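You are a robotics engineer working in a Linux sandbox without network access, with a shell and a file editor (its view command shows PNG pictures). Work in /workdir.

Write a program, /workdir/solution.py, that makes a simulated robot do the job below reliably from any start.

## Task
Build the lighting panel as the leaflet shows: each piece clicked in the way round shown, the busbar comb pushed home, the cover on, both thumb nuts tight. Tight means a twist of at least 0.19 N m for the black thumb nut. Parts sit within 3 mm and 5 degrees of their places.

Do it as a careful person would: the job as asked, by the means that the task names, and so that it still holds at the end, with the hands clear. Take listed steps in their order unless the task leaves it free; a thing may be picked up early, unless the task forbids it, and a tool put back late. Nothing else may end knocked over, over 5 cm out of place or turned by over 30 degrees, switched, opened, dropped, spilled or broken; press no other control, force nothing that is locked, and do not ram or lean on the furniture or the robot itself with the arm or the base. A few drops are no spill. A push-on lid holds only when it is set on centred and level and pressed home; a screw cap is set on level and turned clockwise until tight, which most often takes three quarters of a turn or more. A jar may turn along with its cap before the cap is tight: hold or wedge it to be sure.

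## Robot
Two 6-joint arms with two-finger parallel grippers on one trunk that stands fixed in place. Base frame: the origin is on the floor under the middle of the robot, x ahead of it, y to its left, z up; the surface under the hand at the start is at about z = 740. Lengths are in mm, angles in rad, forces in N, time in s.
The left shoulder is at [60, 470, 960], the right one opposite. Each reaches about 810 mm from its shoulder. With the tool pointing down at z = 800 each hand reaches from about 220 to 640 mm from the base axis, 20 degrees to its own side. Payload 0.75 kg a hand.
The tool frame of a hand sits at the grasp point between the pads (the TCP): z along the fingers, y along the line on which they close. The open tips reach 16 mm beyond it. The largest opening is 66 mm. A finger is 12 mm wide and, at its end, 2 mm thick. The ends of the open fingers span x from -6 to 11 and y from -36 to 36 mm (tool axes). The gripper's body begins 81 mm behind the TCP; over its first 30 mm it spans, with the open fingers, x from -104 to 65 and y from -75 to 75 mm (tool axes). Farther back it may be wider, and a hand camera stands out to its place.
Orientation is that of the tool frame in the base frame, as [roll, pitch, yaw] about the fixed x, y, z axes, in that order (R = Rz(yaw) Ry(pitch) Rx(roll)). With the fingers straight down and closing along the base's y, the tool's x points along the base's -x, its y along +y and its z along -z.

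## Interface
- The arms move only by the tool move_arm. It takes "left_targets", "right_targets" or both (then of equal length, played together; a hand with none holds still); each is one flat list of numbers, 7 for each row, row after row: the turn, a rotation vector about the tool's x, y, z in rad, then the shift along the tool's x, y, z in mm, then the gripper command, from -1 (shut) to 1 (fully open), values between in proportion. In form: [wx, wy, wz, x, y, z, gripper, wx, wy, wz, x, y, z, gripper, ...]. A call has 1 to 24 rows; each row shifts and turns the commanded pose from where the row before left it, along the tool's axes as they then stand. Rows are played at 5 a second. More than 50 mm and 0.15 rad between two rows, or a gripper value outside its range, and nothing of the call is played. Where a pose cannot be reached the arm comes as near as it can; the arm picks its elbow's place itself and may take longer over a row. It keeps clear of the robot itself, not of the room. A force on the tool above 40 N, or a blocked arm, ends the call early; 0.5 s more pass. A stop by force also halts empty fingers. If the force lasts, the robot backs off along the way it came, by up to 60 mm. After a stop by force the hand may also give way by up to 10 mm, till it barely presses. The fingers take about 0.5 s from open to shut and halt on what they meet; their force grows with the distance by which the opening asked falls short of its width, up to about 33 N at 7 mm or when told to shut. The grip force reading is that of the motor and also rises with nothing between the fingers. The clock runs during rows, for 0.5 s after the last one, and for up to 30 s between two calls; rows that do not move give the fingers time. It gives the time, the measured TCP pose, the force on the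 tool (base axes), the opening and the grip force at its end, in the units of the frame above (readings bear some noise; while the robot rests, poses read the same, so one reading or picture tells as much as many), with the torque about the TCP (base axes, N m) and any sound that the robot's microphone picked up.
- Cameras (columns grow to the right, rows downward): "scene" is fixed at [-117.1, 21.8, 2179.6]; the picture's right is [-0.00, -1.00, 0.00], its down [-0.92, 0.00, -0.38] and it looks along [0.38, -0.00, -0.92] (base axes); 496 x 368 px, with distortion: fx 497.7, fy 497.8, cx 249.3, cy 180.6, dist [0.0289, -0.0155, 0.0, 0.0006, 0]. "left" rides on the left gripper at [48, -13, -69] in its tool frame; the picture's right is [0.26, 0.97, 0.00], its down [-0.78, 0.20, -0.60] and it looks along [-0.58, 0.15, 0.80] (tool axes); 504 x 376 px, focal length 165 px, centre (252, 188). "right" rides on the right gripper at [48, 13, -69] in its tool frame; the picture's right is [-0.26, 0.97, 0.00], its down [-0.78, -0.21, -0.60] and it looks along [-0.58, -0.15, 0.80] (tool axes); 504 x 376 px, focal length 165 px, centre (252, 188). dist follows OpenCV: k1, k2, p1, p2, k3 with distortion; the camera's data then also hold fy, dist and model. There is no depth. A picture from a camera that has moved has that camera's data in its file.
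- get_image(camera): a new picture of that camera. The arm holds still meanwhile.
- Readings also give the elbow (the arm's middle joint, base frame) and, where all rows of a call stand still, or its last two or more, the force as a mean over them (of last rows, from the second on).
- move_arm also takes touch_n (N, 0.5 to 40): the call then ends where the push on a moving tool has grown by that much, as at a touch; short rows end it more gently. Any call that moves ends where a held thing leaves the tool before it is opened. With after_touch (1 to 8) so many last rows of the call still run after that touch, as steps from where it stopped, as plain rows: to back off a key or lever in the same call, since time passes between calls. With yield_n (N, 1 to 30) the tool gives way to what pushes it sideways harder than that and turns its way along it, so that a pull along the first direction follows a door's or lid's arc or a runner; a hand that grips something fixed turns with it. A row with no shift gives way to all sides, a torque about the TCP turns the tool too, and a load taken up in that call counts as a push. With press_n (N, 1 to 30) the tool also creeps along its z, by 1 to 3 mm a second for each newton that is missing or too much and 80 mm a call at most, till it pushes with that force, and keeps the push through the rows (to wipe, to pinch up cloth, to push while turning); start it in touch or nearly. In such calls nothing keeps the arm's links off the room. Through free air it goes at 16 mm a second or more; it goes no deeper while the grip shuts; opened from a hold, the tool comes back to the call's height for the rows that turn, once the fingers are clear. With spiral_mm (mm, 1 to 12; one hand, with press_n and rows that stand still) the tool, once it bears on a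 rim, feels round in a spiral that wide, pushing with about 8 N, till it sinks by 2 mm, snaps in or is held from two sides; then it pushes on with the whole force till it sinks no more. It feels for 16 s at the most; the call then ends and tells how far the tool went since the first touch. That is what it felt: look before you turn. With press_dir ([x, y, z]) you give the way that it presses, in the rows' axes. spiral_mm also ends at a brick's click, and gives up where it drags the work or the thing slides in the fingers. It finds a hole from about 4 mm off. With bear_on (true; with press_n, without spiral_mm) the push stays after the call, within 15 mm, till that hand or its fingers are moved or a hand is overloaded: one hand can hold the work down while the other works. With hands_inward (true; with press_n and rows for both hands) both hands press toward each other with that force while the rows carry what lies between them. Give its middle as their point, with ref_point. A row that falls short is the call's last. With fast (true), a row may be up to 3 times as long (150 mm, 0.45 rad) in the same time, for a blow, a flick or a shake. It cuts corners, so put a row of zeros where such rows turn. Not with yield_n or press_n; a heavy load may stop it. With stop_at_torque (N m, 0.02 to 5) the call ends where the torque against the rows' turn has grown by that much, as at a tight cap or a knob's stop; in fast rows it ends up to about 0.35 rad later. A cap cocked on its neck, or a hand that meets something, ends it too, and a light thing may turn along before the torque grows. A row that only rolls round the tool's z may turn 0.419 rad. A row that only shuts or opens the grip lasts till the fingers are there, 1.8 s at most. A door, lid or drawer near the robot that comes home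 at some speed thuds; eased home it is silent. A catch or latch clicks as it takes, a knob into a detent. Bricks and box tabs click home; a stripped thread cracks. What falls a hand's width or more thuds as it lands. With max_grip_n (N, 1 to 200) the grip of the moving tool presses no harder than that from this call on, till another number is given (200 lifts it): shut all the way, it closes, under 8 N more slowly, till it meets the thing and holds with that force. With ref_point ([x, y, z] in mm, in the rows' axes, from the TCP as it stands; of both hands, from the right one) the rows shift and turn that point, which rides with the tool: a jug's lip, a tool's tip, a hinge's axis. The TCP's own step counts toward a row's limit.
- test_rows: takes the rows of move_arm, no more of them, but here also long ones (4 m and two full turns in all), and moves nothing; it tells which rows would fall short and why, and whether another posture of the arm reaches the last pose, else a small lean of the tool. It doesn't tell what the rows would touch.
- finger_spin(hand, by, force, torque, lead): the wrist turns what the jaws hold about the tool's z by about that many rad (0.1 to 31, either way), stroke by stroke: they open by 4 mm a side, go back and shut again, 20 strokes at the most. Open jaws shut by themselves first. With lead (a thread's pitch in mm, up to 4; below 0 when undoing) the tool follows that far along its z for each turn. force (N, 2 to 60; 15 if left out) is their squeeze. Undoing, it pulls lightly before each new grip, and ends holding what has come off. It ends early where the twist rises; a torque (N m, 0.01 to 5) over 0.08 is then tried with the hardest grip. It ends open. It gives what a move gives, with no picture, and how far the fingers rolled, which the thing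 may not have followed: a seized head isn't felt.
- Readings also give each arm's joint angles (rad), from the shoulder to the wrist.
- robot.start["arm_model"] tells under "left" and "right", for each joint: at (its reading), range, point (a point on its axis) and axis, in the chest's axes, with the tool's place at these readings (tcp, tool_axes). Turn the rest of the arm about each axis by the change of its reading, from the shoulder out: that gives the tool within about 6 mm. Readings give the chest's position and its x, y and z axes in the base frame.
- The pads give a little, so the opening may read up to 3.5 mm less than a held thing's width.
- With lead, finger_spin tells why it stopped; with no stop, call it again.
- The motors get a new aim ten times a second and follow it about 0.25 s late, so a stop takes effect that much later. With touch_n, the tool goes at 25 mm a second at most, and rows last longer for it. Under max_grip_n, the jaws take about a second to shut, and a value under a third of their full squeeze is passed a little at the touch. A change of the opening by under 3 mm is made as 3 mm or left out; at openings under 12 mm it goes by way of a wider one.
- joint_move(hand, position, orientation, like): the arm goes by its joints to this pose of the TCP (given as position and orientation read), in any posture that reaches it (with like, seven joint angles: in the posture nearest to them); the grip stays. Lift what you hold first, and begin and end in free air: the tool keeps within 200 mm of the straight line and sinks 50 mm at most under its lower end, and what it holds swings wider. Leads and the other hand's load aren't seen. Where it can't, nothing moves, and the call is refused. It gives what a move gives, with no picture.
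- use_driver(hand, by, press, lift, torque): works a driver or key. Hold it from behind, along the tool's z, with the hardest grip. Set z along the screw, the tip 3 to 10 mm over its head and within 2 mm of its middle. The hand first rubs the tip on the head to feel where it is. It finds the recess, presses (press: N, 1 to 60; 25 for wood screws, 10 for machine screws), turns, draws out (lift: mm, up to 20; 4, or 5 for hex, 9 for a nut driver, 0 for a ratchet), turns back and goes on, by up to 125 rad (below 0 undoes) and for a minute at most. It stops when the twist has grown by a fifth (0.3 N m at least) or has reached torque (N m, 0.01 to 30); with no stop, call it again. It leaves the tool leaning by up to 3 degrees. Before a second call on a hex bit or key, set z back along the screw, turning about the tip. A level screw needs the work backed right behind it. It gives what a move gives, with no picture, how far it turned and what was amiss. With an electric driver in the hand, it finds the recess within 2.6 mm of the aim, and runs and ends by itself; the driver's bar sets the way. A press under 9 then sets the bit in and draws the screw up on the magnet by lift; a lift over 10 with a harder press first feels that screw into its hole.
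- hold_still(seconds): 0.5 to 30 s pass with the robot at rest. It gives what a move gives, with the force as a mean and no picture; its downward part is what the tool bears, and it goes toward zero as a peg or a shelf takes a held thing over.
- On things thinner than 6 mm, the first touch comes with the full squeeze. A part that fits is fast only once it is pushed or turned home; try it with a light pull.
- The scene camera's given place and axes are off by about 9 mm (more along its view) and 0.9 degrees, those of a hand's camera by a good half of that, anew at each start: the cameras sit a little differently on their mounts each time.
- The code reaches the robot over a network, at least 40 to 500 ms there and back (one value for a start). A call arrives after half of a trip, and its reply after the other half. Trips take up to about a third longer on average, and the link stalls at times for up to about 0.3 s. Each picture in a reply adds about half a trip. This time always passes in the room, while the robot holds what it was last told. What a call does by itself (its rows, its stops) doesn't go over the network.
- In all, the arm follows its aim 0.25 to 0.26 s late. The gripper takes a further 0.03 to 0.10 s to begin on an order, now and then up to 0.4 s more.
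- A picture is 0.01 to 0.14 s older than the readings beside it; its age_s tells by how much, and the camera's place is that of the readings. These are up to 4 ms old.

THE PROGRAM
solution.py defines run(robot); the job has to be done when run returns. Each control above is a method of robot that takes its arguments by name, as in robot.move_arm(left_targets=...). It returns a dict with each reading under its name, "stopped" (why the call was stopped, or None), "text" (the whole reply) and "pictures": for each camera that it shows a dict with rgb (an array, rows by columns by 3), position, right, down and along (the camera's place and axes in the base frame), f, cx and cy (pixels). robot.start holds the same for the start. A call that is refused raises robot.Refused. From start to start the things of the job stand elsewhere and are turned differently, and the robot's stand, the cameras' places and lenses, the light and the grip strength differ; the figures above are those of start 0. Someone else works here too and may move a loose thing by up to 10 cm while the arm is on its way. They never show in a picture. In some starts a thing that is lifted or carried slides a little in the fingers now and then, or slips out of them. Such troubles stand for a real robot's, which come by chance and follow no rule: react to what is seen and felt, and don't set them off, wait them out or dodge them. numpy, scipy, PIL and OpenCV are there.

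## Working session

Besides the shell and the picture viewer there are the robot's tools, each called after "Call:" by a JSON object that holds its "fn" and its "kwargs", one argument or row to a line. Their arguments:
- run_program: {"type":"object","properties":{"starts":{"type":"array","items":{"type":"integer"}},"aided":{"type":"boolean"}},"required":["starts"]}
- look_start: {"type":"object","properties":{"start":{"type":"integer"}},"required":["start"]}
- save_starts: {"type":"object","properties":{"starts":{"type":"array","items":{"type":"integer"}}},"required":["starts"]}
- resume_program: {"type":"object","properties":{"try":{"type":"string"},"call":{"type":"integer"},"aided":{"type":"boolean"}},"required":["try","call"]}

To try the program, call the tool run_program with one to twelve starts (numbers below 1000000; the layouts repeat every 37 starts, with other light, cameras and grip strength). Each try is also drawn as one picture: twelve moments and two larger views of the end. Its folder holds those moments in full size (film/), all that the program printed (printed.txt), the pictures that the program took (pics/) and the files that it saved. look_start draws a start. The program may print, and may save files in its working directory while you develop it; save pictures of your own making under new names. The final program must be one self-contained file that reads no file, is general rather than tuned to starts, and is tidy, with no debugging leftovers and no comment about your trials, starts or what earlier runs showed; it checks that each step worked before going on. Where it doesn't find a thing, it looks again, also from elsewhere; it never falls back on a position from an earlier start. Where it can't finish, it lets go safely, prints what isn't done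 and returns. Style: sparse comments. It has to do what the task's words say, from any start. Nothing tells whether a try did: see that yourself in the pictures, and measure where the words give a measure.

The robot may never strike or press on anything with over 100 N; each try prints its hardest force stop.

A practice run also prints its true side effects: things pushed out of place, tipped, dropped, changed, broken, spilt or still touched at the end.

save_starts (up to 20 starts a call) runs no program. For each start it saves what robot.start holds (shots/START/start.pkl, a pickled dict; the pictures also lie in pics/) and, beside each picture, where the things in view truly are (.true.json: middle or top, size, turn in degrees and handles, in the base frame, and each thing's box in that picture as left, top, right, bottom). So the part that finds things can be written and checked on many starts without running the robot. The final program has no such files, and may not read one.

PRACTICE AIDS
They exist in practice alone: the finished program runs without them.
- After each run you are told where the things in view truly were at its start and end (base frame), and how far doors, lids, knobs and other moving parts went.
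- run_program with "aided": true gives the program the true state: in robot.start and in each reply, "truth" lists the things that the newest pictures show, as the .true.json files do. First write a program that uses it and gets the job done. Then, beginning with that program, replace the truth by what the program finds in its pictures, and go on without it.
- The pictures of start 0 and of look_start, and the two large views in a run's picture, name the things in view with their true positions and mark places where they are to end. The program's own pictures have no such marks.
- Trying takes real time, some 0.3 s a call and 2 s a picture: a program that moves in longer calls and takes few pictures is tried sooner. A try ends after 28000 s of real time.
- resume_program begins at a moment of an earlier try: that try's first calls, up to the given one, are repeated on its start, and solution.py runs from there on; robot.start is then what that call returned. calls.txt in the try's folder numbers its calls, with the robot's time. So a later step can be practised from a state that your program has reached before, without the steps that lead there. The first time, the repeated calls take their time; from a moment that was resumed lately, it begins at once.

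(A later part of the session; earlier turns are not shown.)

```bash
cd /workdir && cat src/0* src/10_geom.py src/20_shape.py src/30_parts.py
```

```text
"""Builds the lighting panel: two bars, ten rail pieces, the comb, the cover and two thumb nuts."""
import itertools

import cv2
import numpy as np
from scipy.spatial.transform import Rotation

DEG = np.pi / 180
TABLE = 740.0
HANDS = ('left', 'right')
X, Y, Z = np.eye(3)


# ---------------------------------------------------------------- poses

def rot(v):
    a = float(np.sqrt(v[0] * v[0] + v[1] * v[1] + v[2] * v[2]))
    if a < 1e-12:
        return np.eye(3)
    k = np.array([[0, -v[2], v[1]], [v[2], 0, -v[0]], [-v[1], v[0], 0]]) / a
    return np.eye(3) + np.sin(a) * k + (1 - np.cos(a)) * k @ k


def rotvec(R):
    return Rotation.from_matrix(R[:3, :3]).as_rotvec()


def frame(R=None, p=(0, 0, 0)):
    M = np.eye(4)
    if R is not None:
        M[:3, :3] = R
    M[:3, 3] = p
    return M


def inv(M):
    return frame(M[:3, :3].T, -M[:3, :3].T @ M[:3, 3])


def apply(M, pts):
    return np.asarray(pts, float) @ M[:3, :3].T + M[:3, 3]


def shifted(M, d):
    return frame(M[:3, :3], M[:3, 3] + d)


def twisted(M, t, about):
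    """M turned by t[3:] about a point and shifted by t[:3], both in the outer axes."""
    R = rot(t[3:])
    return frame(R @ M[:3, :3], about + R @ (M[:3, 3] - about) + t[:3])


def gap(A, B, point=(0, 0, 0)):
    """The twist, about a point that rides with A, which takes A to B."""
    return np.r_[apply(B, point) - apply(A, point), rotvec(B[:3, :3] @ A[:3, :3].T)]


def carry(src, dst):
    """Matrix that restates a twist about src as a twist about dst."""
    r = np.asarray(dst) - src
    A = np.eye(6)
    A[:3, 3:] = [[0, r[2], -r[1]], [-r[2], 0, r[0]], [r[1], -r[0], 0]]
    return A


def norm(v):
    return float(np.linalg.norm(v))


def unit(v):
    return np.asarray(v, float) / max(norm(v), 1e-9)


def spread(mm, deg):
    """Covariance of a twist from its deviations in mm and degrees."""
    return np.diag(np.r_[np.ones(3) * mm, np.ones(3) * deg * DEG] ** 2)


# ---------------------------------------------------------------- shapes

CORNERS = np.array(list(itertools.product((0, 1), repeat=3)))
BOX_EDGES = np.array([(a, b) for a in range(8) for b in range(a) if bin(a ^ b).count('1') == 1])
RING = np.c_[np.cos(np.arange(17) * np.pi / 8), np.sin(np.arange(17) * np.pi / 8), np.zeros(17)]


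class Shape:
    """Boxes (x0, x1, y0, y1, z0, z1, colour) and upright cylinders (x, y, radius, z0, z1, colour)."""

    def __init__(self, boxes, cylinders=()):
        self.boxes, self.cylinders = list(boxes), list(cylinders)
        rows = self.boxes + [(x - r, x + r, y - r, y + r, a, b, c) for x, y, r, a, b, c in cylinders]
        span = np.sort(np.array([r[:6] for r in rows], float).reshape(-1, 3, 2), axis=2)
        self.lo, self.hi = span[..., 0], span[..., 1]
        self.colour = np.array([r[6] for r in rows], float)
        self.round = np.arange(len(rows)) >= len(boxes)
        self.bounds = np.array([self.lo.min(0), self.hi.max(0)])
        self.centre = self.bounds.mean(0)
        self.radius = norm(self.bounds[1] - self.centre)
        lines = []
        for lo, hi, is_round in zip(self.lo, self.hi, self.round):
            flat = hi[2] - lo[2] < 0.5
            if is_round:
                for z in (hi[2],) if flat else (lo[2], hi[2]):
                    ring = RING * (hi[0] - lo[0]) * 0.506 + np.r_[(lo + hi)[:2] / 2, z]
                    lines += list(zip(ring[:-1], ring[1:]))
            else:
                lines += [e for e in (lo + CORNERS * (hi - lo))[BOX_EDGES] if not flat or e[:, 2].min() == hi[2]]
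        self.lines = np.array(lines)

    def plus(self, other, at):
        """This shape with another one added at a place."""
        x, y, z = at
        return Shape(self.boxes + [(*np.add(b[:6], (x, x, y, y, z, z)), b[6]) for b in other.boxes],
                     self.cylinders + [(*np.add(c[:5], (x, y, 0, z, z)), c[5]) for c in other.cylinders])

    def segments(self, eye):
        """Its edges, with the outlines that the cylinders show to this eye."""
        lines = [self.lines]
        for lo, hi in zip(self.lo[self.round], self.hi[self.round]):
            mid, r = (lo + hi)[:2] / 2, (hi[0] - lo[0]) / 2
            d = eye[:2] - mid
            turn = np.arccos(min(1.0, r / max(norm(d), 1e-6)))
            for a in np.arctan2(d[1], d[0]) + np.array([turn, -turn]):
                p = mid + r * np.array([np.cos(a), np.sin(a)])
                lines.append([[np.r_[p, lo[2]], np.r_[p, hi[2]]]])
        return np.concatenate(lines)

    def hit(self, eye, rays):
        """Depth, colour and normal where the rays first meet it."""
        rays = np.where(np.abs(rays) < 1e-7, 1e-7, rays).astype(np.float32)
        near, far = [], []
        for k in range(3):
            a = np.outer(1 / rays[:, k], (self.lo[:, k] - eye[k]).astype(np.float32))
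            b = np.outer(1 / rays[:, k], (self.hi[:, k] - eye[k]).astype(np.float32))
            near.append(np.minimum(a, b))
            far.append(np.maximum(a, b))
        if self.round.any():
            c = (self.lo + self.hi)[self.round, :2] / 2 - eye[:2]
            r = (self.hi - self.lo)[self.round, 0] / 2
            a = (rays[:, :2] ** 2).sum(1)[:, None]
            b = rays[:, :2] @ c.T
            disc = b * b - a * ((c * c).sum(1) - r * r)
            root = np.sqrt(np.maximum(disc, 0))
            near[0][:, self.round] = near[1][:, self.round] = np.where(disc > 0, (b - root) / a, np.inf)
            far[0][:, self.round] = far[1][:, self.round] = (b + root) / a
        t = np.maximum(np.maximum(near[0], near[1]), near[2])
        t[(t > np.minimum(np.minimum(far[0], far[1]), far[2])) | (t < 0)] = np.inf
        i, k = np.arange(len(rays)), t.argmin(1)
        axis = np.argmax([n[i, k] for n in near], axis=0)
        return t[i, k], self.colour[k], -np.eye(3)[axis] * np.sign(rays)

    def distance(self, pts):
        """Distance from the points to it; negative inside."""
        d = np.abs(pts[:, None] - (self.lo + self.hi) / 2) - (self.hi - self.lo) / 2
        if self.round.any():
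            r = (self.hi - self.lo)[self.round, 0] / 2
            d[:, self.round, 0] = np.hypot(d[:, self.round, 0] + r, d[:, self.round, 1] + r) - r
            d[:, self.round, 1] = -1e3
        return (np.sqrt((np.maximum(d, 0) ** 2).sum(2)) + np.minimum(d.max(2), 0)).min(1)


WOOD = np.array([200.0, 168, 122])


def cast(things, eye, rays):
    """Depth, expected colour and index of what the rays meet among (shape, pose) pairs; -1 is the bench."""
    depth = np.where(rays[:, 2] < -1e-6, (TABLE - eye[2]) / np.minimum(rays[:, 2], -1e-6), 1e6)
    colour = np.tile(WOOD, (len(rays), 1))
    owner = np.full(len(rays), -1)
    length = np.linalg.norm(rays, axis=1)
    for k, (shape, pose) in enumerate(things):
        c = apply(pose, shape.centre) - eye
        near = np.flatnonzero(c @ c - np.maximum(rays @ c / length, 0) ** 2 < shape.radius ** 2)
        if not len(near):
            continue
        t, col, normal = shape.hit((eye - pose[:3, 3]) @ pose[:3, :3], rays[near] @ pose[:3, :3])
        up = (normal @ pose[2, :3])[:, None]
        col = col * (np.array([0.68, 0.65, 0.6]) + np.where(up > 0, up * [0.32, 0.35, 0.4], up * 0.2))
        first = t < depth[near]
        near = near[first]
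        depth[near], colour[near], owner[near] = t[first], col[first], k
    return depth, colour, owner


# ---------------------------------------------------------------- the kit
# Frame of each part as it is fitted: x along the rail, y away from the robot, z up from its foot.

WHITE, SLATE, STEEL, BLACK, GREY = (212, 210, 202), (95, 97, 102), (205, 203, 200), (40, 40, 41), (120, 122, 126)
RED, YELLOW, GREEN, BLUE = (200, 40, 35), (235, 180, 30), (45, 150, 65), (50, 90, 190)
BRASS, CREAM, COPPER = (205, 150, 40), (205, 190, 145), (200, 100, 45)
BOTH = (-1, 1)
HALF_TURN = frame(rot(Z * np.pi))


def walls(x0, x1, y0, y1, t, z0, z1, colour):
    return [(x0, x1, y0, y0 + t, z0, z1, colour), (x0, x1, y1 - t, y1, z0, z1, colour),
            (x0, x0 + t, y0 + t, y1 - t, z0, z1, colour), (x1 - t, x1, y0 + t, y1 - t, z0, z1, colour)]


def base_shape():
    shelf = (110, 112, 116)
    boxes = [(-141, 141, -96, 96, 0, 3, SLATE), *walls(-143, 143, -98, 98, 3, 0, 22, SLATE),
             *walls(-107.4, -8.6, 57.3, 82.7, 4.3, 3, 7.7, BLUE), *walls(8.6, 107.4, 57.3, 82.7, 4.3, 3, 7.7, GREEN),
             (-108.2, 108.2, 42.5, 56, 3, 3.2, WHITE), (-60.2, 60.2, -81.2, -42.9, 3, 14, shelf),
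             (-108.2, 120.3, -12.5, 12.5, 3, 4, STEEL), (-116.7, -108.2, -25.6, 25.6, 3, 39, SLATE)]
    for s in BOTH:
        boxes += [(s * 54.3, s * 60.2, -69.3, -43, 14, 19, shelf), (-108.2, 120.3, s * 12.5, s * 17.5, 9.5, 10.5, STEEL),
                  (-108.2, 120.3, s * 12.5, s * 13.5, 3, 9.5, STEEL)]
    rounds = [c for s in BOTH for c in ((s * 128.6, 0, 7.2, 3, 51, SLATE), (s * 128.6, 0, 2.4, 51, 68.5, STEEL))]
    return Shape(boxes, rounds + [(s * 123.8, t * 78.9, 2.5, 4, 4.4, (170, 170, 170)) for s in BOTH for t in BOTH])


def saddle(w, y, z, colour):
    """A body with a slot for the rail."""
    return [(-w, w, -y, y, 5.4, z, colour)] + [(-w, w, s * 17.9, s * y, 0, 5.4, colour) for s in BOTH]


def module(w, lever=None, colour=None, boxes=(), rounds=(), y=41):
    boxes = saddle(w, y, 44, WHITE) + [(-w, w, -22.5, 22.5, 44, 68, WHITE), *boxes]
    if lever:
        boxes += [(*lever, -17.6, -7.6, 68, 76.6, colour), (0.5 - w, w - 0.5, 13.6, 21, 68, 68.2, colour)]
    if y > 40:
        rounds = [(x, s * 32, 3.8, 44, 44.2, (70, 70, 70)) for x in ((-9, 9) if w > 10 else (0,)) for s in BOTH] + list(rounds)
    return Shape(boxes, rounds)


def cover_shape():
    boxes = walls(-143, 143, -98, 98, 3, 0, 29, WHITE) + [(-49, 49, -63, -49, 32, 52.3, GREY)]
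    for s in BOTH:
        boxes += [(-143, 143, s * 23.3, s * 98, 29, 32, WHITE), (s * 108.6, s * 143, -23.3, 23.3, 29, 32, WHITE)]
    return Shape(boxes, [(s * 128.6, 0, 3.6, 32, 32.1, (50, 40, 30)) for s in BOTH])


BASE = base_shape()
FLAT, ON_SIDE, ON_END = [np.eye(3)], [rot(Y * s * np.pi / 2) for s in BOTH], [rot(X * s * np.pi / 2) for s in BOTH]


class Kind:
    """A sort of part. Each of its faces is (middle, closing axis, half sizes of the face pair's box, penalty)."""

    def __init__(self, name, shape, faces, rests, turns=1):
        self.name, self.shape, self.faces, self.rests = name, shape, faces, rests
        self.turns = [frame(rot(Z * 2 * np.pi * k / turns)) for k in range(turns)]

    def resting(self, R, xy):
        low = ((self.shape.lo[:, None] + CORNERS * (self.shape.hi - self.shape.lo)[:, None]) @ R[2]).min()
        return frame(R, np.r_[xy[:2] - (R @ self.shape.centre)[:2], TABLE - low])


def rail_kind(name, w, y=41, turns=1, **looks):
    faces = [((0, 0, 56), 1, (w, 22.5, 12), 0.0), ((0, 0, 30), 0, (w, y, 28), 0.5)]
    faces += [((0, s * (y + 22.5) / 2, 22), 2, (w, (y - 22.5) / 2, 22), 1.5) for s in BOTH]
    return Kind(name, module(w, y=y, **looks), faces, FLAT + ON_SIDE, turns)


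def breaker(name, colour):
    return rail_kind(name, 8.9, lever=(-6.4, 6.4), colour=colour, boxes=[(-6.9, 6.9, -16, 0.5, 68, 68.2, BLACK)])


def bar(name, colour):
    shape = Shape([(-45, 45, -8, 8, 0, 18, colour), (-42, 42, -4.3, 4.3, 18, 25.8, BRASS)])
    faces = [((x, 0, 9), 1, (20, 8, 9), abs(x) / 40) for x in (-22, 0, 22)]
    faces += [((x, 0, 13), 2, (15, 8, 13), 0.2) for x in (-24, 24)]
    return Kind(name, shape, faces, FLAT + ON_END[:1], 2)


MAIN = rail_kind('red main switch', 17.9, lever=(-15.6, 15.6), colour=RED)
TRIP = rail_kind('black earth leakage trip', 17.9, lever=(-15.5, 1.6), colour=BLACK, rounds=[(10, -11.4, 3.5, 68, 71, YELLOW)])
TIMER = rail_kind('grey time switch', 17.9, rounds=[(0, -8.6, 13.3, 68, 71.7, GREY), (0, -8.6, 10, 71.7, 72.6, WHITE)])
BLANK = rail_kind('white blanking piece', 8.9, y=32, turns=2)
GREEN_BREAKER, YELLOW_BREAKER = breaker('green breaker', GREEN), breaker('yellow breaker', YELLOW)
BLUE_BREAKER = breaker('blue breaker', BLUE)
NEUTRAL, EARTH = bar('blue neutral bar', BLUE), bar('green earth bar', GREEN)
STOP = Kind('black end stop', Shape(saddle(5, 26, 36, BLACK)),
            [((0, 0, 26), 1, (5, 26, 10), 0.0), ((0, 0, 22), 0, (5, 26, 14), 0.5), ((0, 0, 20.7), 2, (5, 12, 15.3), 1.0)],
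            FLAT + ON_SIDE[:1], 2)
COMB = Kind('busbar comb', Shape([(-53.5, 53.5, -13, 0.6, 0, 16.5, CREAM)]
                                 + [(x - 2.4, x + 2.4, 0.6, 12.2, 8, 10.8, COPPER) for x in range(-45, 46, 18)]),
            [((0, -6.2, 9.5), 1, (6, 6.8, 7), 0.0)], FLAT)
COVER = Kind('white panel cover', cover_shape(), [((0, -56, 42), 1, (20, 7, 10), 0.0)], FLAT)
NUT = Kind('black thumb nut', Shape([], [(0, 0, 12.8, 3, 17, BLACK), (0, 0, 8, 0, 3, BLACK)]),
           [((0, 0, 9), 1, (12, 13, 8), 0.0)], FLAT, 24)

RAIL = [(MAIN, -90), (TRIP, -54), (GREEN_BREAKER, -27), (GREEN_BREAKER, -9), (YELLOW_BREAKER, 9), (BLUE_BREAKER, 27),
        (BLUE_BREAKER, 45), (TIMER, 72), (BLANK, 99), (STOP, 113)]
STEPS = [(NEUTRAL, (-58, 70, 3)), (EARTH, (58, 70, 3)), *[(kind, (x, 0, 5.1)) for kind, x in RAIL],
         (COMB, (0, -41.6, 14)), (COVER, (0, 0, 22)), (NUT, (-128.6, 0, 54)), (NUT, (128.6, 0, 54))]

cat: 'src/0*': No such file or directory
```

```bash
cd /workdir && cat src/40_view.py src/45_hand.py
```

```text
# ---------------------------------------------------------------- pictures

TINT = np.array([[1 / 3, 1 / 3, 1 / 3], [0.6, 0, -0.6], [-0.45, 0.9, -0.45]], np.float32)


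class View:
    """A picture without distortion, the pose of its camera and the pixels that the robot hides."""

    def __init__(self, picture, pose, hand=None):
        self.pose, self.hand, self.f = pose, hand, float(picture['f'])
        self.centre = np.array([picture['cx'] - 0.5, picture['cy'] - 0.5])
        rgb = np.asarray(picture['rgb'])
        if picture.get('dist') is not None:
            K = np.array([[self.f, 0, self.centre[0]], [0, picture.get('fy', self.f), self.centre[1]], [0, 0, 1]])
            K2 = K.copy()
            K2[1, 1] = self.f
            maps = cv2.initUndistortRectifyMap(K, np.array(picture['dist'], float), None, K2, rgb.shape[1::-1], cv2.CV_32FC1)
            rgb = cv2.remap(rgb, *maps, cv2.INTER_CUBIC, borderMode=cv2.BORDER_REPLICATE)
        self.raw = rgb.astype(np.float32)
        self.size = np.array(rgb.shape[1::-1])
        self.hidden = np.zeros(rgb.shape[:2], np.uint8)
        self.balance(np.ones(3))

    def balance(self, gain):
        self.rgb = self.raw * np.float32(gain)
        self.tint = cv2.GaussianBlur(self.rgb @ TINT.T, (0, 0), 0.6)

    def project(self, pts):
        q = (pts - self.pose[:3, 3]) @ self.pose[:3, :3]
        return q[..., :2] / np.maximum(q[..., 2:], 1.0) * self.f + self.centre, q[..., 2]

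    def rays(self, px):
        return np.c_[(px - self.centre) / self.f, np.ones(len(px))] @ self.pose[:3, :3].T

    def on_plane(self, px, z):
        r = self.rays(np.atleast_2d(px))
        return self.pose[:3, 3] + r * ((z - self.pose[2, 3]) / np.minimum(r[:, 2:], -1e-3))

    def free(self, px, margin=2):
        inside = ((px >= margin) & (px < self.size - 1 - margin)).all(-1)
        i = np.rint(np.clip(px, 0, self.size - 1)).astype(int)
        return inside & (self.hidden[i[..., 1], i[..., 0]] == 0)

    def sample(self, px, image=None):
        px = np.asarray(px, np.float32)
        flat = px.reshape(-1, 2)
        grid = np.resize(flat, (-(-len(flat) // 512) or 1, 512, 2))
        out = cv2.remap(self.rgb if image is None else image, grid, None, cv2.INTER_LINEAR, borderMode=cv2.BORDER_REPLICATE)
        return out.reshape(-1, *out.shape[2:])[:len(flat)].reshape(*px.shape[:-1], *out.shape[2:])


class Edges:
    """Points along the edges that one thing should show in a view, with the step in colour across each."""

    def __init__(self, view, shape, pose, others=(), step=2.5):
        eye, R = view.pose[:3, 3], view.pose[:3, :3]
        lines = apply(pose, shape.segments(apply(inv(pose), eye)))
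        a, b = (lines[:, 0] - eye) @ R, (lines[:, 1] - eye) @ R
        lo, hi = np.zeros(len(a)), np.ones(len(a))
        w, h = view.size / 2 / view.f + 0.02
        for plane in ([1, 0, w], [-1, 0, w], [0, 1, h], [0, -1, h]):
            da, db = a @ plane, b @ plane
            cut = da / np.where(da == db, 1e-9, da - db)
            lo = np.where(da < 0, np.where(db < 0, 2, np.maximum(lo, cut)), lo)
            hi = np.where(db < 0, np.minimum(hi, cut), hi)
        k = np.flatnonzero(hi > lo)
        za, zb = (np.maximum(a[k, 2] + s[k] * (b - a)[k, 2], 1) for s in (lo, hi))
        pa, pb = ((a[k] + s[k, None] * (b - a)[k])[:, :2] / z[:, None] * view.f for s, z in ((lo, za), (hi, zb)))
        length = np.linalg.norm(pb - pa, axis=1)
        count = np.where(length > 0.5, np.maximum(np.rint(length / step), 1), 0).astype(int)
        j = np.repeat(np.arange(len(k)), count)
        s = (np.arange(len(j)) - np.repeat(np.cumsum(count) - count, count) + 0.5) / count[j]
        px = pa[j] + s[:, None] * (pb - pa)[j] + view.centre
        keep = view.free(px)
        j, s, px = j[keep], s[keep], px[keep]
        line = k[j]
        along = lo[line] + (hi - lo)[line] * s * za[j] / (s * za[j] + (1 - s) * zb[j])
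        pts = lines[line, 0] + along[:, None] * (lines[line, 1] - lines[line, 0])
        normal = (pb - pa)[j] @ [[0, 1], [-1, 0]] / length[j, None]
        z = (pts - eye) @ R[:, 2]
        things = [(shape, pose), *others]
        seen = np.flatnonzero(cast(things, eye, view.rays(px))[0] > z - 0.4)
        sides = cast(things, eye, view.rays(np.r_[px[seen] + 1.1 * normal[seen], px[seen] - 1.1 * normal[seen]]))
        plus, minus = sides[1].reshape(2, -1, 3)
        jump = (plus - minus) @ TINT.T
        strong = np.linalg.norm(jump, axis=1) > 14
        i = seen[strong]
        self.view, self.pts, self.px, self.normal = view, pts[i], px[i], normal[i]
        self.line, self.along = line[i], along[i]
        self.contrast = np.linalg.norm(jump[strong], axis=1)
        self.jump = jump[strong] / self.contrast[:, None]
        self.weight = np.minimum(length[j] / count[j] / 2.5, step / 2.5)[i] * np.minimum(self.contrast / 45, 1)
        self.weight *= np.where(self.pts[:, 2] < TABLE + 1.0, 0.5, 1)
        self.centre = apply(pose, shape.centre)
        m = np.c_[self.normal * view.f, -((self.px - view.centre) * self.normal).sum(1)] / z[i, None] @ R.T
        self.J = np.c_[m, np.cross(self.pts - self.centre, m)]

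    def rate(self, d):
        """From slopes of the tint across the edges: their size the expected way, and their likeness (0 to 1)."""
        g = np.einsum('n...c,nc->n...', d, self.jump)
        side = np.sqrt(np.maximum((d * d).sum(-1) - g * g, 0))
        s = np.maximum(g - 0.5 * side - 1.5, 0)
        return g, s / (s + (3 + 0.1 * self.contrast).reshape(-1, *[1] * (g.ndim - 1)))

    def scan(self, reach):
        """Finds the likely edges within reach (pixels) of each point."""
        offsets = np.arange(-reach - 2, reach + 3.0)
        px = self.px[:, None] + offsets[:, None] * self.normal[:, None]
        t = self.view.sample(px, self.view.tint)
        g, like = self.rate(t[:, 2:] - t[:, :-2])
        mid = g[:, 1:-1]
        peak = (mid >= g[:, :-2]) & (mid > g[:, 2:]) & self.view.free(px[:, 2:-2], 1)
        self.like = like[:, 1:-1] * peak
        best = np.argsort(-self.like, axis=1)[:, :4]
        sub = 0.5 * (g[:, :-2] - g[:, 2:]) / np.minimum(g[:, :-2] - 2 * mid + g[:, 2:], -1e-6)
        self.found = np.take_along_axis(offsets[2:-2] + np.clip(sub, -0.5, 0.5), best, 1)
        self.sure = np.take_along_axis(self.like, best, 1)

    def match(self, twist, scale):
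        """Residual and weight of the best candidate of each point after this twist."""
        r = self.found - (self.J @ twist)[:, None]
        w = self.sure * np.exp(-0.5 * (r / scale) ** 2)
        i, k = np.arange(len(r)), w.argmax(1)
        return r[i, k], w[i, k] * self.weight

    def settle(self, twist, prior, bias, scales):
        """Robust least squares from a first twist; prior is an information matrix about -bias."""
        for scale in scales:
            r, w = self.match(twist, scale)
            H = self.J.T @ (self.J * (w / (2 * scale * scale))[:, None])
            twist = twist + np.linalg.solve(H + prior, self.J.T @ (w * r) / (2 * scale * scale) - prior @ (twist + bias))
        return twist, H


class Fit:
    """The pose that best lays a shape's edges on a picture, from a guess with covariance cov about its centre."""

    def __init__(self, view, shape, pose, cov, others=()):
        cov = cov + spread(0.02, 0.02)
        prior, root = np.linalg.inv(cov), np.linalg.cholesky(cov)
        self.pose, self.twist, self.info, self.share, self.support = pose, np.zeros(6), np.zeros((6, 6)), 0.0, 0.0
        rng = np.random.default_rng(0)
        for stage in range(4):
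            e = self.edges = Edges(view, shape, self.pose, others)
            if e.weight.sum() < 3:
                self.share = self.support = 0.0
                return
            sigma = float(np.percentile(np.linalg.norm(e.J @ root, axis=1), 80)) * (1, 0.35, 0, 0)[stage]
            reach = int(np.clip(3 * sigma + 2, 3, 30))
            e.scan(reach)
            starts = [np.zeros(6)]
            if sigma > 1:
                tries = rng.normal(size=(1500, 6)) @ root.T * (1.15, 0.4)[stage]
                blur = cv2.GaussianBlur(e.like.astype(np.float32), (2 * reach + 1, 1), max(0.8, sigma / 4), borderType=0)
                i = np.arange(0, len(e.J), 1 + len(e.J) // 400)
                at = np.clip(np.rint(e.J[i] @ tries.T).astype(int) + reach, 0, 2 * reach)
                starts += list(tries[np.argsort(-(e.weight[i] @ blur[i[:, None], at]))[:8]])
            scales = np.r_[np.geomspace(max(1.2, sigma / 3), 0.8, 5), 0.7, 0.7]
            results = []
            for t in starts:
                t, H = e.settle(t, prior, self.twist, scales)
                results.append((e.match(t, 0.9)[1].sum() - 0.3 * (t + self.twist) @ prior @ (t + self.twist), t, H))
            _, t, self.info = max(results, key=lambda r: r[0])
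            self.pose = twisted(self.pose, t, e.centre)
            self.twist = gap(pose, self.pose, shape.centre)
            self.support = float(e.match(t, 0.9)[1].sum())
            self.share = self.support / e.weight.sum()
            if sigma <= 1 and np.abs(e.J @ t).max() < 0.8:
                break
        self.strain = float(self.twist @ prior @ self.twist)


def sweep(view, shape, poses, radius, others=(), keep=3):
    """Slides each pose over the bench within radius; gives the best (score, pose) pairs."""
    results = []
    slopes = None
    for pose in poses:
        e = Edges(view, shape, pose, others, step=3.0)
        if e.weight.sum() < 3:
            continue
        i = np.arange(0, len(e.px), 1 + len(e.px) // 120)
        move = [view.project(e.pts[i] + d)[0] - e.px[i] for d in (X, Y)]
        scale = float(np.sqrt(np.median((move[0] ** 2 + move[1] ** 2).sum(1)) / 2))
        if slopes is None:
            blur = float(np.clip(0.035 * shape.radius * scale, 0.6, 2.5))
            smooth = cv2.GaussianBlur(view.tint, (0, 0), blur)
            slopes = [cv2.Sobel(smooth, -1, a, 1 - a, ksize=1) * (0.6 + 0.5 * blur) * (view.hidden == 0)[..., None] for a in (1, 0)]
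        pitch = max(1.4 * blur / scale, radius / 12)
        grid = np.mgrid[-radius:radius + 1e-6:pitch, -radius:radius + 1e-6:pitch].reshape(2, -1).T
        grid = grid[np.linalg.norm(grid, axis=1) <= radius * 1.1]
        px = e.px[i, None] + move[0][:, None] * grid[:, :1] + move[1][:, None] * grid[:, 1:]
        d = sum(view.sample(px, slopes[a]) * e.normal[i, a, None, None] for a in (0, 1))
        e.jump, e.contrast = e.jump[i], e.contrast[i]
        score = e.weight[i] @ (e.rate(d)[1] * view.free(px)) / (e.weight[i].sum() + 2)
        results.append((float(score.max()), shifted(pose, np.r_[grid[score.argmax()], 0])))
    return sorted(results, key=lambda r: -r[0])[:keep]


# ---------------------------------------------------------------- the hand and its camera
# Finger points are in tool axes, with y counted outward from the jaw.

BLADE = np.array([(8.6, 2.4, 15.4), (7, 0, 15.4), (-0.9, 0, 15.4), (-0.9, 2.4, 15.4), (-26, 7, -54), (21, 31, -52),
                  (-24, 31, -52), (17, 6, -57)])
HEEL = np.array([(x, y, z) for x, z in ((19, -39), (25, -47), (25, -58), (22, -75), (-22, -75), (-22, -60)) for y in (7, 30)])
OUTLINE = np.array([[(15.9, 17.42, -20), (8.57, 2.37, 15.36)], [(-0.85, -0.07, 15.3), (-22.93, 6.08, -45)],
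                    [(7.02, 0, 15.36), (-0.85, -0.07, 15.3)]])


def on_finger(pts, width, side):
    return (pts + Y * width / 2) * [1, side, 1]


def finger_points():
    z = np.array([15.4, 12, 8, 4, 0, -5, -10, -16, -23, -30, -38, -46, -55, -65, -75])
    x0, x1, y0, y1 = (np.interp(-z, [-15.4, 20, 45, 60, 81], v) for v in
                      ([-1.5, -14.5, -23, -26, -22], [8.6, 16, 23, 25, 22], [0, 3.5, 6, 7, 7], [2.6, 17.4, 28, 31, 30]))
    return np.concatenate([np.c_[x0 + a * (x1 - x0), y0 + b * (y1 - y0), z] for a in (0, 0.5, 1) for b in (0, 1)])


def skin(shape, pitch):
    """Points over a shape's surface."""
    pts = []
    for lo, hi, is_round in zip(shape.lo, shape.hi, shape.round):
        u = np.array(list(itertools.product(*[np.linspace(0, 1, 2 + int(d / pitch) + is_round) for d in hi - lo])))
        u = u[((u == 0) | (u == 1)).any(1)] - 0.5
        if is_round:
            u[:, :2] /= np.maximum(2 * np.linalg.norm(u[:, :2], axis=1), 1)[:, None]
        if hi[2] - lo[2] > 0.5:
            pts.append(lo + (u + 0.5) * (hi - lo))
    return np.concatenate(pts)


FINGER = finger_points()
PALM = Shape([(-25, 20, -75, 75, -100, -81, BLACK), (-104, -58, -23, 23, -136, -97, BLACK), (-60, -15, -23, 23, -145, -100, BLACK),
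              (18, 66, -26, 26, -98, -72, BLACK), (-32, 32, -32, 32, -220, -115, BLACK)])
PALM_POINTS = skin(PALM, 16)
TIP = np.array([3.0, 0, 15.4])
BERTH = np.r_[np.tile(np.interp(-FINGER[:, 2], [-15.4, 10, 60], [0, 1.5, 4]), 2), np.full(len(PALM_POINTS), 7.0)]


def hand_points(width):
    return np.vstack([on_finger(FINGER, width, -1), on_finger(FINGER, width, 1), PALM_POINTS])


def hide_fingers(view, mount, width):
    for side, hull in itertools.product(BOTH, (BLADE, HEEL)):
        q = apply(inv(mount), on_finger(hull, width, side))
        px = q[:, :2] / np.maximum(q[:, 2:], 2) * view.f + view.centre
        cv2.fillConvexPoly(view.hidden, cv2.convexHull(np.rint(px).astype(np.int32)), 1)
    view.hidden = cv2.dilate(view.hidden, np.ones((5, 5), np.uint8))


def find_mount(shots, nominal):
    """The camera's pose in the tool frame, from the fingers' outlines in (picture, opening) pairs."""
    views = [(View(picture, nominal), width) for picture, width in shots]
    for view, _ in views:
        view.grey = cv2.GaussianBlur(view.raw.mean(2), (0, 0), 0.6)

    def drawn(view, width, side, x):
        view.pose = twisted(nominal, x, nominal[:3, 3])
        a, b = np.swapaxes(view.project(on_finger(OUTLINE, width, side))[0], 0, 1)
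        way = (b - a) / np.linalg.norm(b - a, axis=1)[:, None]
        normal = way @ [[0, 1], [-1, 0]]
        inside = view.project(on_finger(np.array([3.0, 8, -15]), width, side))[0]
        return a, b, normal * -np.sign(((inside - a) * normal).sum(1))[:, None]

    def measure(x, reach):
        found, offsets = [], np.arange(-reach - 3, reach + 2.1, 0.5)
        for (view, width), side in itertools.product(views, BOTH):
            for k, (a, b, normal) in enumerate(zip(*drawn(view, width, side, x))):
                length = norm(b - a)
                s = np.arange(max(3, length - 90) if k == 0 else 3, length - 2.5, 1.5 if k == 2 else 5)
                if len(s) and (k == 0 or width / 2 - side * view.pose[1, 3] > 9):
                    px = a + s[:, None] * (b - a) / length
                    grey = view.sample(px[:, None] + offsets[:, None] * normal, view.grey)
                    slope = (grey[:, 6:] - grey[:, 2:-4]) * (grey[:, :-6] < 75)
                    i, j = np.arange(len(s)), np.clip(slope.argmax(1), 1, slope.shape[1] - 2)
                    bend = np.minimum(slope[i, j - 1] - 2 * slope[i, j] + slope[i, j + 1], -1e-3)
                    at = offsets[j + 4] + np.clip(0.25 * (slope[i, j - 1] - slope[i, j + 1]) / bend, -0.5, 0.5)
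                    found.append((view, width, side, k, (px + at[:, None] * normal)[(slope[i, j] > 25) & view.free(px, 3)]))
        return found

    def misses(x, found):
        lines = [drawn(view, width, side, x) for view, width, side, _, _ in found]
        return np.concatenate([(px - a[k]) @ normal[k] for (*_, k, px), (a, _, normal) in zip(found, lines)])

    x, prior = np.zeros(6), np.linalg.inv(spread(4, 0.35))
    for reach, scale in ((30, 14), (22, 9), (12, 5), (8, 3), (5, 2), (3, 1), (3, 0.7)):
        found = measure(x, reach)
        for _ in range(4):
            r = misses(x, found)
            J = np.array([(misses(x + d * 1e-4, found) - r) * 1e4 for d in np.eye(6)]).T
            w = 4 / (1 + (r / scale) ** 2) ** 2
            x = x - np.linalg.solve(J.T @ (J * w[:, None]) + prior, J.T @ (w * r) + prior @ x)
    return twisted(nominal, x, nominal[:3, 3]), int((np.abs(misses(x, found)) < 0.8).sum())


def camera_pose(picture):
    R = np.array([picture['right'], picture['down'], picture['along']], float).T
    return frame(Rotation.from_matrix(R).as_matrix(), picture['position'])


def usual_mount(side):
    R = np.array([[0.2562 * side, 0.9666, 0], [-0.7757, 0.2056 * side, -0.5966], [-0.5767, 0.1529 * side, 0.8025]]).T
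    return frame(Rotation.from_matrix(R).as_matrix(), (47.7, -12.65 * side, -69.3))
```

```bash
cd /workdir && cat src/50_arm.py src/60_sight.py devlog.py; cat runs/010_start0/solution.py 2>/dev/null || ls runs/010_start0
```

```text
# ---------------------------------------------------------------- arms

UPPER, FORE, WRIST, CRANK = 300.0, 300.0, 199.8, 59.55
LOW = np.array([-2.6, -1.6, 0.24, -2.85, 0.2, -2.85])
HIGH = np.array([2.6, 1.17, 2.9, 2.85, 2.1, 2.85])


def about_y(a):
    c, s, o = np.cos(a), np.sin(a), np.zeros_like(a)
    return np.stack([c, o, s, o, o + 1, o, -s, o, c], -1).reshape(*np.shape(a), 3, 3)


def about_z(a):
    c, s, o = np.cos(a), np.sin(a), np.zeros_like(a)
    return np.stack([c, -s, o, s, c, o, o, o, o + 1], -1).reshape(*np.shape(a), 3, 3)


def forward(shoulder, q):
    """Tool poses for rows of joint angles."""
    q = np.moveaxis(np.asarray(q, float), -1, 0)
    upper = about_z(q[0]) @ about_y(q[1])
    fore = upper @ about_y(q[2])
    M = np.zeros((*q.shape[1:], 4, 4))
    M[..., :3, :3] = fore @ about_z(q[3]) @ about_y(q[4]) @ about_z(q[5])
    M[..., :3, 3] = shoulder + upper @ [CRANK, 0, UPPER] + fore[..., 2] * FORE + M[..., :3, 2] * WRIST
    M[..., 3, 3] = 1
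    return M


def inverse(shoulder, M):
    """Joint angles for tool poses, elbow up, and the distance from the shoulder to the wrist."""
    w = M[..., :3, 3] - WRIST * M[..., :3, 2] - shoulder
    span, upper, bend = np.linalg.norm(w, axis=-1), np.hypot(CRANK, UPPER), np.arctan2(CRANK, UPPER)
    waist = np.arctan2(w[..., 1], w[..., 0])
    elbow = np.arccos(np.clip((span ** 2 - upper ** 2 - FORE ** 2) / (2 * upper * FORE), -1, 1))
    lean = np.arctan2(np.hypot(w[..., 0], w[..., 1]), w[..., 2]) - np.arctan2(FORE * np.sin(elbow), upper + FORE * np.cos(elbow))
    R = np.swapaxes(about_z(waist) @ about_y(lean + elbow), -1, -2) @ M[..., :3, :3]
    return np.stack([waist, lean - bend, elbow + bend, np.arctan2(R[..., 1, 2], R[..., 0, 2]),
                     np.arccos(np.clip(R[..., 2, 2], -1, 1)), np.arctan2(R[..., 2, 1], -R[..., 2, 0])], -1), span


def between(A, B, step=8.0, turn=0.05):
    """Poses along the straight way from A to B, without A."""
    t = gap(A, B)
    n = int(max(norm(t[:3]) / step, norm(t[3:]) / turn)) + 1
    return np.array([twisted(A, t * k / n, A[:3, 3]) for k in range(1, n + 1)])


class Arm:
    """One arm. Poses and angles are true ones, that is readings plus offset; read and aim are in the motors' terms."""

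    def __init__(self, robot, hand, listen):
        self.robot, self.hand, self.listen = robot, hand, listen
        self.side = 1 if hand == 'left' else -1
        self.shoulder = np.array([60.0, 470.0 * self.side, 960.0])
        self.offset, self.root = np.zeros(6), self.shoulder
        self.note(robot.start)
        self.aim, self.grip, self.adrift = self.commanded(self.read), 1.0, True
        self.learnt = np.zeros((2, 6))
        self.home = np.array([-1.6 * self.side, -0.4, 1.8, 0, 1.7, 0])

    def note(self, reply):
        h = self.hand
        if h + '_position' in reply:
            self.told = frame(Rotation.from_euler('xyz', reply[h + '_orientation']).as_matrix(), reply[h + '_position'])
            self.read = inverse(self.shoulder, self.told)[0]
            self.width = reply.get(h + '_width', getattr(self, 'width', 66.0))
            self.force = np.array(reply.get(h + '_ft_force', np.zeros(3)))

    @property
    def q(self):
        return self.read + self.offset

    @property
    def pose(self):
        return self.place(self.q)

    def place(self, q):
        return forward(self.root, q)

    def solve(self, M):
        return inverse(self.root, M)[0]

    def room(self, M):
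        """How far the poses lie within the arm's reach and joint ranges, roughly in mm."""
        q, span = inverse(self.root, M)
        q = q - self.offset
        return np.minimum(np.minimum(q - LOW, HIGH - q).min(-1) * 100, np.minimum(601 - span, span - 200))

    def commanded(self, angles):
        return forward(self.shoulder, angles)

    def lead(self, angles, way):
        """By how much the aim must lead joints that travel this way (-1 to 1), for their friction and sag."""
        reach = np.sin(angles[1] + 0.2) + np.sin(angles[1] + angles[2])
        sag = np.array([0, 0.85 * reach - 0.9, -0.2, 0, 0.2, 0])
        band = np.array([0.3, 0.2 + 0.33 * reach, 0.5, 0.15, 0.15, 0.25])
        return (band * way - sag) * DEG + self.learnt[0] * (1 - way) / 2 + self.learnt[1] * (1 + way) / 2

    def rows(self, aims):
        rows, A = [], self.aim
        for goal in aims:
            for B in between(A, goal, 48, 0.145):
                rows.append(([*rotvec(A[:3, :3].T @ B[:3, :3]), *((B - A)[:3, 3] @ A[:3, :3]), self.grip], B))
                A = B
        return rows

    def play(self, aims, **options):
        """Plays commanded poses; gives the reason if the call ended early."""
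        rows = self.rows(aims)
        for k in range(0, len(rows), 24):
            some, before = rows[k:k + 24], self.aim
            reply = self.robot.move_arm(**{self.hand + '_targets': [float(v) for row, _ in some for v in row]}, **options)
            self.listen(reply)
            self.aim = some[-1][1]
            why = reply['stopped'] or ('out of reach' if 'out of reach' in reply['text'] else None)
            if why:
                way = np.concatenate([between(A, B, 0.5) for A, B in itertools.pairwise([before] + [B for _, B in some])])
                on_line = way[np.linalg.norm(way[:, :3, 3] - self.told[:3, 3], axis=1).argmin()]
                self.aim, self.adrift = on_line if 'line' in why else self.told, True
                return why
        return None

    def follow(self, path, pace=1.0, **options):
        """Travels through these joint angles, easing in and out."""
        path = np.vstack([self.q, path]) - self.offset
        path = np.vstack([np.linspace(a, b, 2 + int(np.abs(b - a).max() / 0.02))[:-1] for a, b in itertools.pairwise(path)] + [path[-1]])
        poses = self.commanded(path)
        cost = np.maximum(np.linalg.norm(np.diff(poses[:, :3, 3], axis=0), axis=1) / 36,
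                          np.linalg.norm(np.diff(poses[:, :3, :3], axis=0), axis=(1, 2)) / 0.17)
        along = np.r_[0, np.cumsum(cost + 1e-9)] / pace
        marks = [along[-1]]
        while True:
            step = min(1.0, 0.15 + 0.8 * (along[-1] - marks[-1]), 0.3 + 0.5 * marks[-1])
            if marks[-1] - step < 0.05:
                break
            marks.append(marks[-1] - step)
        stops = np.array([np.interp(marks[::-1], along, joint) for joint in path.T]).T
        way, last, aims = np.zeros(6), self.read, []
        for angles in stops:
            moved = np.abs(angles - last) > 0.1 * DEG
            way, last = np.where(moved, np.sign(angles - last), way), np.where(moved, angles, last)
            aims.append(angles + self.lead(angles, way))
        return self.play(self.commanded(aims), **options)

    def nudge(self, M, learn=True, **options):
        """One short step to a pose; joints that are there already keep their aim."""
        goal, aim = self.solve(M) - self.offset, inverse(self.shoulder, self.aim)[0]
        way = np.sign(goal - self.read) * (np.abs(goal - self.read) > np.array([0.04, 0.05, 0.06, 0.15, 0.12, 0.2]) * DEG)
        aim = np.where(way, goal + self.lead(goal, way), aim)
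        why = self.play(between(self.aim, self.commanded(aim), 14), **options)
        if learn and not why:
            miss = np.clip(aim - self.read - self.lead(self.read, way), -0.01, 0.01) * 0.75
            self.learnt += miss * np.array([way < 0, way > 0])
            self.learnt = np.clip(self.learnt, -0.02, 0.02)
        return why

    def settle(self, M, point=(0, 0, 0), within=(1.0, 1.0, 1.0), tries=8):
        """Steps until a point that rides with the tool is in place."""
        for _ in range(tries):
            t = gap(self.pose, M, point)
            if norm(t[:3] / within) < 1 and norm(t[3:]) < 0.012:
                return True
            if self.nudge(M):
                break
        return False

    def line(self, M, pace=0.5, **options):
        return self.follow(self.solve(between(self.pose, M)), pace, **options)

    def push(self, shift, step=10, **options):
        """Shifts the commanded pose as it stands."""
        return self.play(between(self.aim, shifted(self.aim, shift), step), **options)

    def jaws(self, width, **options):
        self.grip = float(np.clip(width / 33 - 1, -1, 1))
        return self.play([self.aim], **options)

    def anchor(self):
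        """Makes the commanded pose a known one again; for free air only."""
        if self.adrift:
            q = self.read
            M = self.commanded(q + self.lead(q, np.zeros(6)))
            like = np.array([q[0], q[1], 0, q[2], q[3], q[4], q[5]]) * [-self.side, 1, 1, 1, -self.side, 1, -self.side]
            self.listen(self.robot.joint_move(hand=self.hand, position=M[:3, 3].tolist(), like=like.tolist(),
                                              orientation=Rotation.from_matrix(M[:3, :3]).as_euler('xyz').tolist()))
            self.aim, self.adrift = M, False
        self.learnt *= 0.5


# ---------------------------------------------------------------- calibration

DOWN = np.diag([-1.0, 1, -1])


def upright(x, y, yaw):
    return frame(rot(Z * yaw), (x, y, TABLE))


def plan_view(view, z=TABLE, cell=3.0):
    """The picture laid flat on the bench: colours, whether each cell is in view, and the cells' places."""
    places = np.moveaxis(np.mgrid[150:950:cell, -850:850:cell], 0, -1)
    px, depth = view.project(np.dstack([places, np.full(places.shape[:2], z)]))
    return view.sample(px), view.free(px) & (depth > 0), places


def white_balance(view):
    """Gains that give the bench its usual colour."""
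    rgb, seen, places = plan_view(view, cell=8.0)
    rgb = rgb[seen & (places[..., 0] > 250) & (places[..., 0] < 750) & (np.abs(places[..., 1]) < 600)]
    if len(rgb) < 50:
        return None
    rgb = rgb[rgb.sum(1) > 0.75 * np.percentile(rgb.sum(1), 75)]
    warmth = np.log((rgb[:, 0] + 1) / (rgb[:, 2] + 1))
    return WOOD / np.median(rgb[warmth > np.percentile(warmth, 70) - 0.15], axis=0)


class Survey:
    """Least squares for the joints' offsets, the scene camera's error and the base's pose, from sightings of the base."""

    SIGMA = np.r_[np.tile(np.r_[np.array([0.8, 0.4, 0.5, 2.5, 2.5, 3]) * DEG, 4, 4, 2], 2), 8, 8, 12, [0.7 * DEG] * 3, 200, 200, 0.5]

    def __init__(self, arms, mounts, scene_pose, guess):
        self.arms, self.mounts, self.scene_pose, self.sightings = arms, mounts, scene_pose, []
        self.start = np.r_[np.zeros(24), guess[:2, 3], rotvec(guess)[2]]
        self.x, self.cov = self.start.copy(), np.diag(self.SIGMA ** 2)

    @property
    def base(self):
        return upright(*self.x[24:])

    def camera(self, name, angles, x=None):
        x = self.x if x is None else x
        if name == 'scene':
            return twisted(self.scene_pose, x[18:24], self.scene_pose[:3, 3])
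        k = 9 * HANDS.index(name)
        return forward(self.arms[name].shoulder + x[k + 6:k + 9], angles + x[k:k + 6]) @ self.mounts[name]

    def miss(self, name, angles, seen, x):
        return gap(upright(*x[24:]), self.camera(name, angles, x) @ seen, BASE.centre)

    def slope(self, *sighting):
        r = self.miss(*sighting, self.x)
        return r, np.array([(self.miss(*sighting, self.x + d) - r) * 1e5 for d in np.eye(len(self.x)) * 1e-5]).T

    def play(self, name, angles):
        """What the model leaves out, as a covariance of the base's apparent pose."""
        A = carry(self.camera(name, angles)[:3, 3], apply(self.base, BASE.centre))
        return A @ (spread(0.3, 0.03) if name == 'scene' else spread(1.0, 0.25)) @ A.T

    def doubt(self, name, angles):
        _, J = self.slope(name, angles, inv(self.camera(name, angles)) @ self.base)
        return J @ self.cov @ J.T + self.play(name, angles)

    def add(self, name, angles, view, fit):
        noise = np.linalg.inv(fit.info / 4 + np.linalg.inv(spread(100, 30))) + self.play(name, angles)
        self.sightings.append(((name, angles, inv(view.pose) @ fit.pose), np.linalg.inv(noise)))
        for again in range(4):
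            H = np.diag(self.SIGMA ** -2)
            g = H @ (self.x - self.start)
            for sighting, W in self.sightings:
                r, J = self.slope(*sighting)
                W = W / (1 + (r @ W @ r / 40 if again > 1 else 0))
                H, g = H + J.T @ W @ J, g + J.T @ W @ r
            self.cov = np.linalg.inv(H)
            self.x = self.x - self.cov @ g
        for k, hand in enumerate(HANDS):
            arm = self.arms[hand]
            arm.offset, arm.root = self.x[9 * k:9 * k + 6], arm.shoulder + self.x[9 * k + 6:9 * k + 9]


def find_base(view):
    """The dark tray on the bench."""
    rgb, seen, places = plan_view(view, TABLE + 10)
    dark = (rgb[..., 0] < 140) & (rgb[..., 0] < 1.15 * rgb[..., 2] + 5) & seen & (places[..., 0] > 260)
    score = 2.2 * cv2.blur(dark.astype(np.float32), (95, 65)) - cv2.blur(dark.astype(np.float32), (125, 95))
    middle = places.reshape(-1, 2)[(score * (places[..., 0] < 700)).argmax()]
    guesses = sweep(view, BASE, [upright(*middle, a * DEG) for a in range(-130, -49, 4)], 40)
    return max((Fit(view, BASE, pose, spread((6, 6, 15), (1, 1, 2.5))) for _, pose in guesses), key=lambda f: f.support, default=None)


def attitudes(tilts=(0, 15, 30, 45), yaws=12):
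    """Tool orientations that point more or less down."""
    leans = [rot(tilt * DEG * np.array([np.cos(a), np.sin(a), 0])) for tilt in tilts for a in np.arange(8 if tilt else 1) * np.pi / 4]
    return np.array([lean @ rot(Z * 2 * np.pi * k / yaws) @ DOWN for lean in leans for k in range(yaws)])


def viewpoints(mount, target, distance, Rs, rise=0.5):
    """Tool poses from which the camera shows the target clear of the fingers."""
    M = np.tile(np.eye(4), (len(Rs), 1, 1))
    M[:, :3, :3] = Rs
    M[:, :3, 3] = target - Rs @ apply(mount, distance * unit([0, -rise, 1]))
    return M


import pickle, time, traceback, numpy as np
class Logged:
    def __init__(s,robot):
        s._r=robot; s.start=robot.start; s.Refused=robot.Refused; s.calls=[]; s.f=open('calls.pkl','wb'); pickle.dump(('start',{},robot.start),s.f); s.n=0
    def __getattr__(s,name):
        def call(**k):
            r=getattr(s._r,name)(**k); s.n+=1; pickle.dump((name,k,r),s.f); s.f.flush(); return r
        return call
def load(run):
    out=[]
    with open(f'/workdir/runs/{run}/calls.pkl','rb') as f:
        while True:
            try: out.append(pickle.load(f))
            except Exception: return out
import sys; sys.path.insert(0,'/workdir')
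from core import *
from devlog import *
np.set_printoptions(precision=2,suppress=True,linewidth=170)
BODY=np.array([(x,y,z) for x in(-104,65) for y in(-75,75) for z in(-81,-150)]+[(0,36,16),(0,-36,16)])
def run(robot):
    robot=Logged(robot); arms={}; shots=[]
    def listen(r):
        for a in arms.values(): a.note(r)
    for h in HANDS: arms[h]=Arm(robot,h,listen)
    mounts={h:find_mount([(robot.start['pictures'][h],66)],usual_mount(a.side))[0] for h,a in arms.items()}
    for a in arms.values(): a.anchor(); a.follow([a.home]); print('home',(a.q-a.home)/DEG)
    def pic(h,tag):
        r=robot.get_image(camera=h); p=r['pictures'][h]; shots.append((tag,h,p,None if h=='scene' else arms[h].read.copy(),{k:(a.read.copy(),a.width) for k,a in arms.items()})); return p
    p=pic('scene','scene'); v=View(p,camera_pose(p)); v.balance(white_balance(v)); f=find_base(v); print('base',f.pose[:3,3],f.share)
    S=Survey(arms,mounts,camera_pose(p),f.pose); S.add('scene',None,v,f)
    rng=np.random.default_rng(0)
    def safe(M):
        P=M[:,None,:3,:3]@BODY[None,:,:,None]; P=P[...,0]+M[:,None,:3,3]
        return (P[...,2].min(1)>850)&((P[...,0]-0.3*(P[...,2]-740)).max(1)<680)
    def goto(a,M):
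        q=a.solve(M); up=np.array([0,-.35,0,0,0,0])
        a.follow([q] if safe(a.place(np.linspace(a.q,q,20))).all() else [a.q+up,q+up,q])
    truth={t['name']:np.array(t['centre']) for t in robot.start['truth']['things']} if isinstance(robot.start['truth'],dict) else {t['name']:np.array(t['centre']) for t in robot.start['truth']}
    for h,a in arms.items():
        gain=None
        for i in range(22):
            while True:
                M=viewpoints(mounts[h],apply(S.base,[rng.uniform(-90,90),rng.uniform(-30,30),10]),rng.uniform(190,330) if i>1 else 330,attitudes())
                M=M[(a.room(M)>3)&safe(M)]
                if len(M): break
            M=M[rng.integers(len(M))]; goto(a,M); 
            for k in range(5):
                t=gap(a.pose,M); print(round(norm(t[:3]),1),end=' '); a.nudge(M)
            t=gap(a.pose,M); print(t[:3],t[3:]/DEG,end=' ')
            p=pic(h,'base'); v=View(p,S.camera(h,a.read),h); hide_fingers(v,mounts[h],a.width); gain=white_balance(v) if gain is None else gain; v.balance(gain)
            cov=S.doubt(h,a.read); f=Fit(v,BASE,S.base,cov)
            if i<2:
                for s,g in sweep(v,BASE,[twisted(S.base,np.r_[0,0,0,Z*d*DEG],S.base[:3,3]) for d in range(-9,10,3)],45):
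                    f2=Fit(v,BASE,g,cov+spread(4,1.5)); f=f2 if f2.support>f.support else f
            print(h,round(f.share,2),round(f.support),round(f.strain,1))
            if f.share>0.3: S.add(h,a.read,v,f)
        print(S.x[:12]/DEG,S.x[12:])
        for name in(['black end stop','black thumb nut'] if h=='right' else ['white panel cover','blue neutral bar']):
            if name not in truth: continue
            for i in range(4):
                M=viewpoints(mounts[h],truth[name],260 if 'cover' in name else 170,attitudes()); M=M[a.room(M)>3]
                P=(M[:,None,:3,:3]@BODY[None,:,:,None])[...,0]+M[:,None,:3,3]; M=M[(P[...,2].min(1)>825)&(((P[...,0]-0.3*(P[...,2]-740)).max(1)<690)|(P[...,1].max(1)<-200))]
                if len(M): goto(a,M[rng.integers(len(M))]); pic(h,name)
        if h=='left':
            M=viewpoints(mounts[h],np.array([770,S.base[1,3],860]),190,np.array([rot(Z*-.4)@rot(Y*-.6)@DOWN]),0.25)
            M=viewpoints(mounts[h],np.array([790,S.base[1,3]+20,830]),240,np.array([rot(Z*-.2)@rot(Y*-.9)@DOWN]),0.55); print(a.room(M),M[0,:3,3])
            if a.room(M)[0]>0: goto(a,M[0]); pic(h,'leaflet')
        a.follow([a.q+[0,-.35,0,0,0,0],a.home])
    L,R=arms['left'],arms['right']
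    M=viewpoints(mounts['right'],np.array([380,120,1040]),300,np.array([rot(Z*np.pi/2)@rot(Y*-1.25)@DOWN]),0.55); print(R.room(M),M[0,:3,3])
    goto(R,M[0])
    for yaw in(-90,-45,0,45,90):
        M=frame(rot(Z*yaw*DEG)@DOWN,[380,120,940])
        if L.room(M)>0: goto(L,M); pic('right','gripper')
    pickle.dump((shots,mounts,S.x,S.sightings,S.scene_pose),open('tour.pkl','wb'))
```

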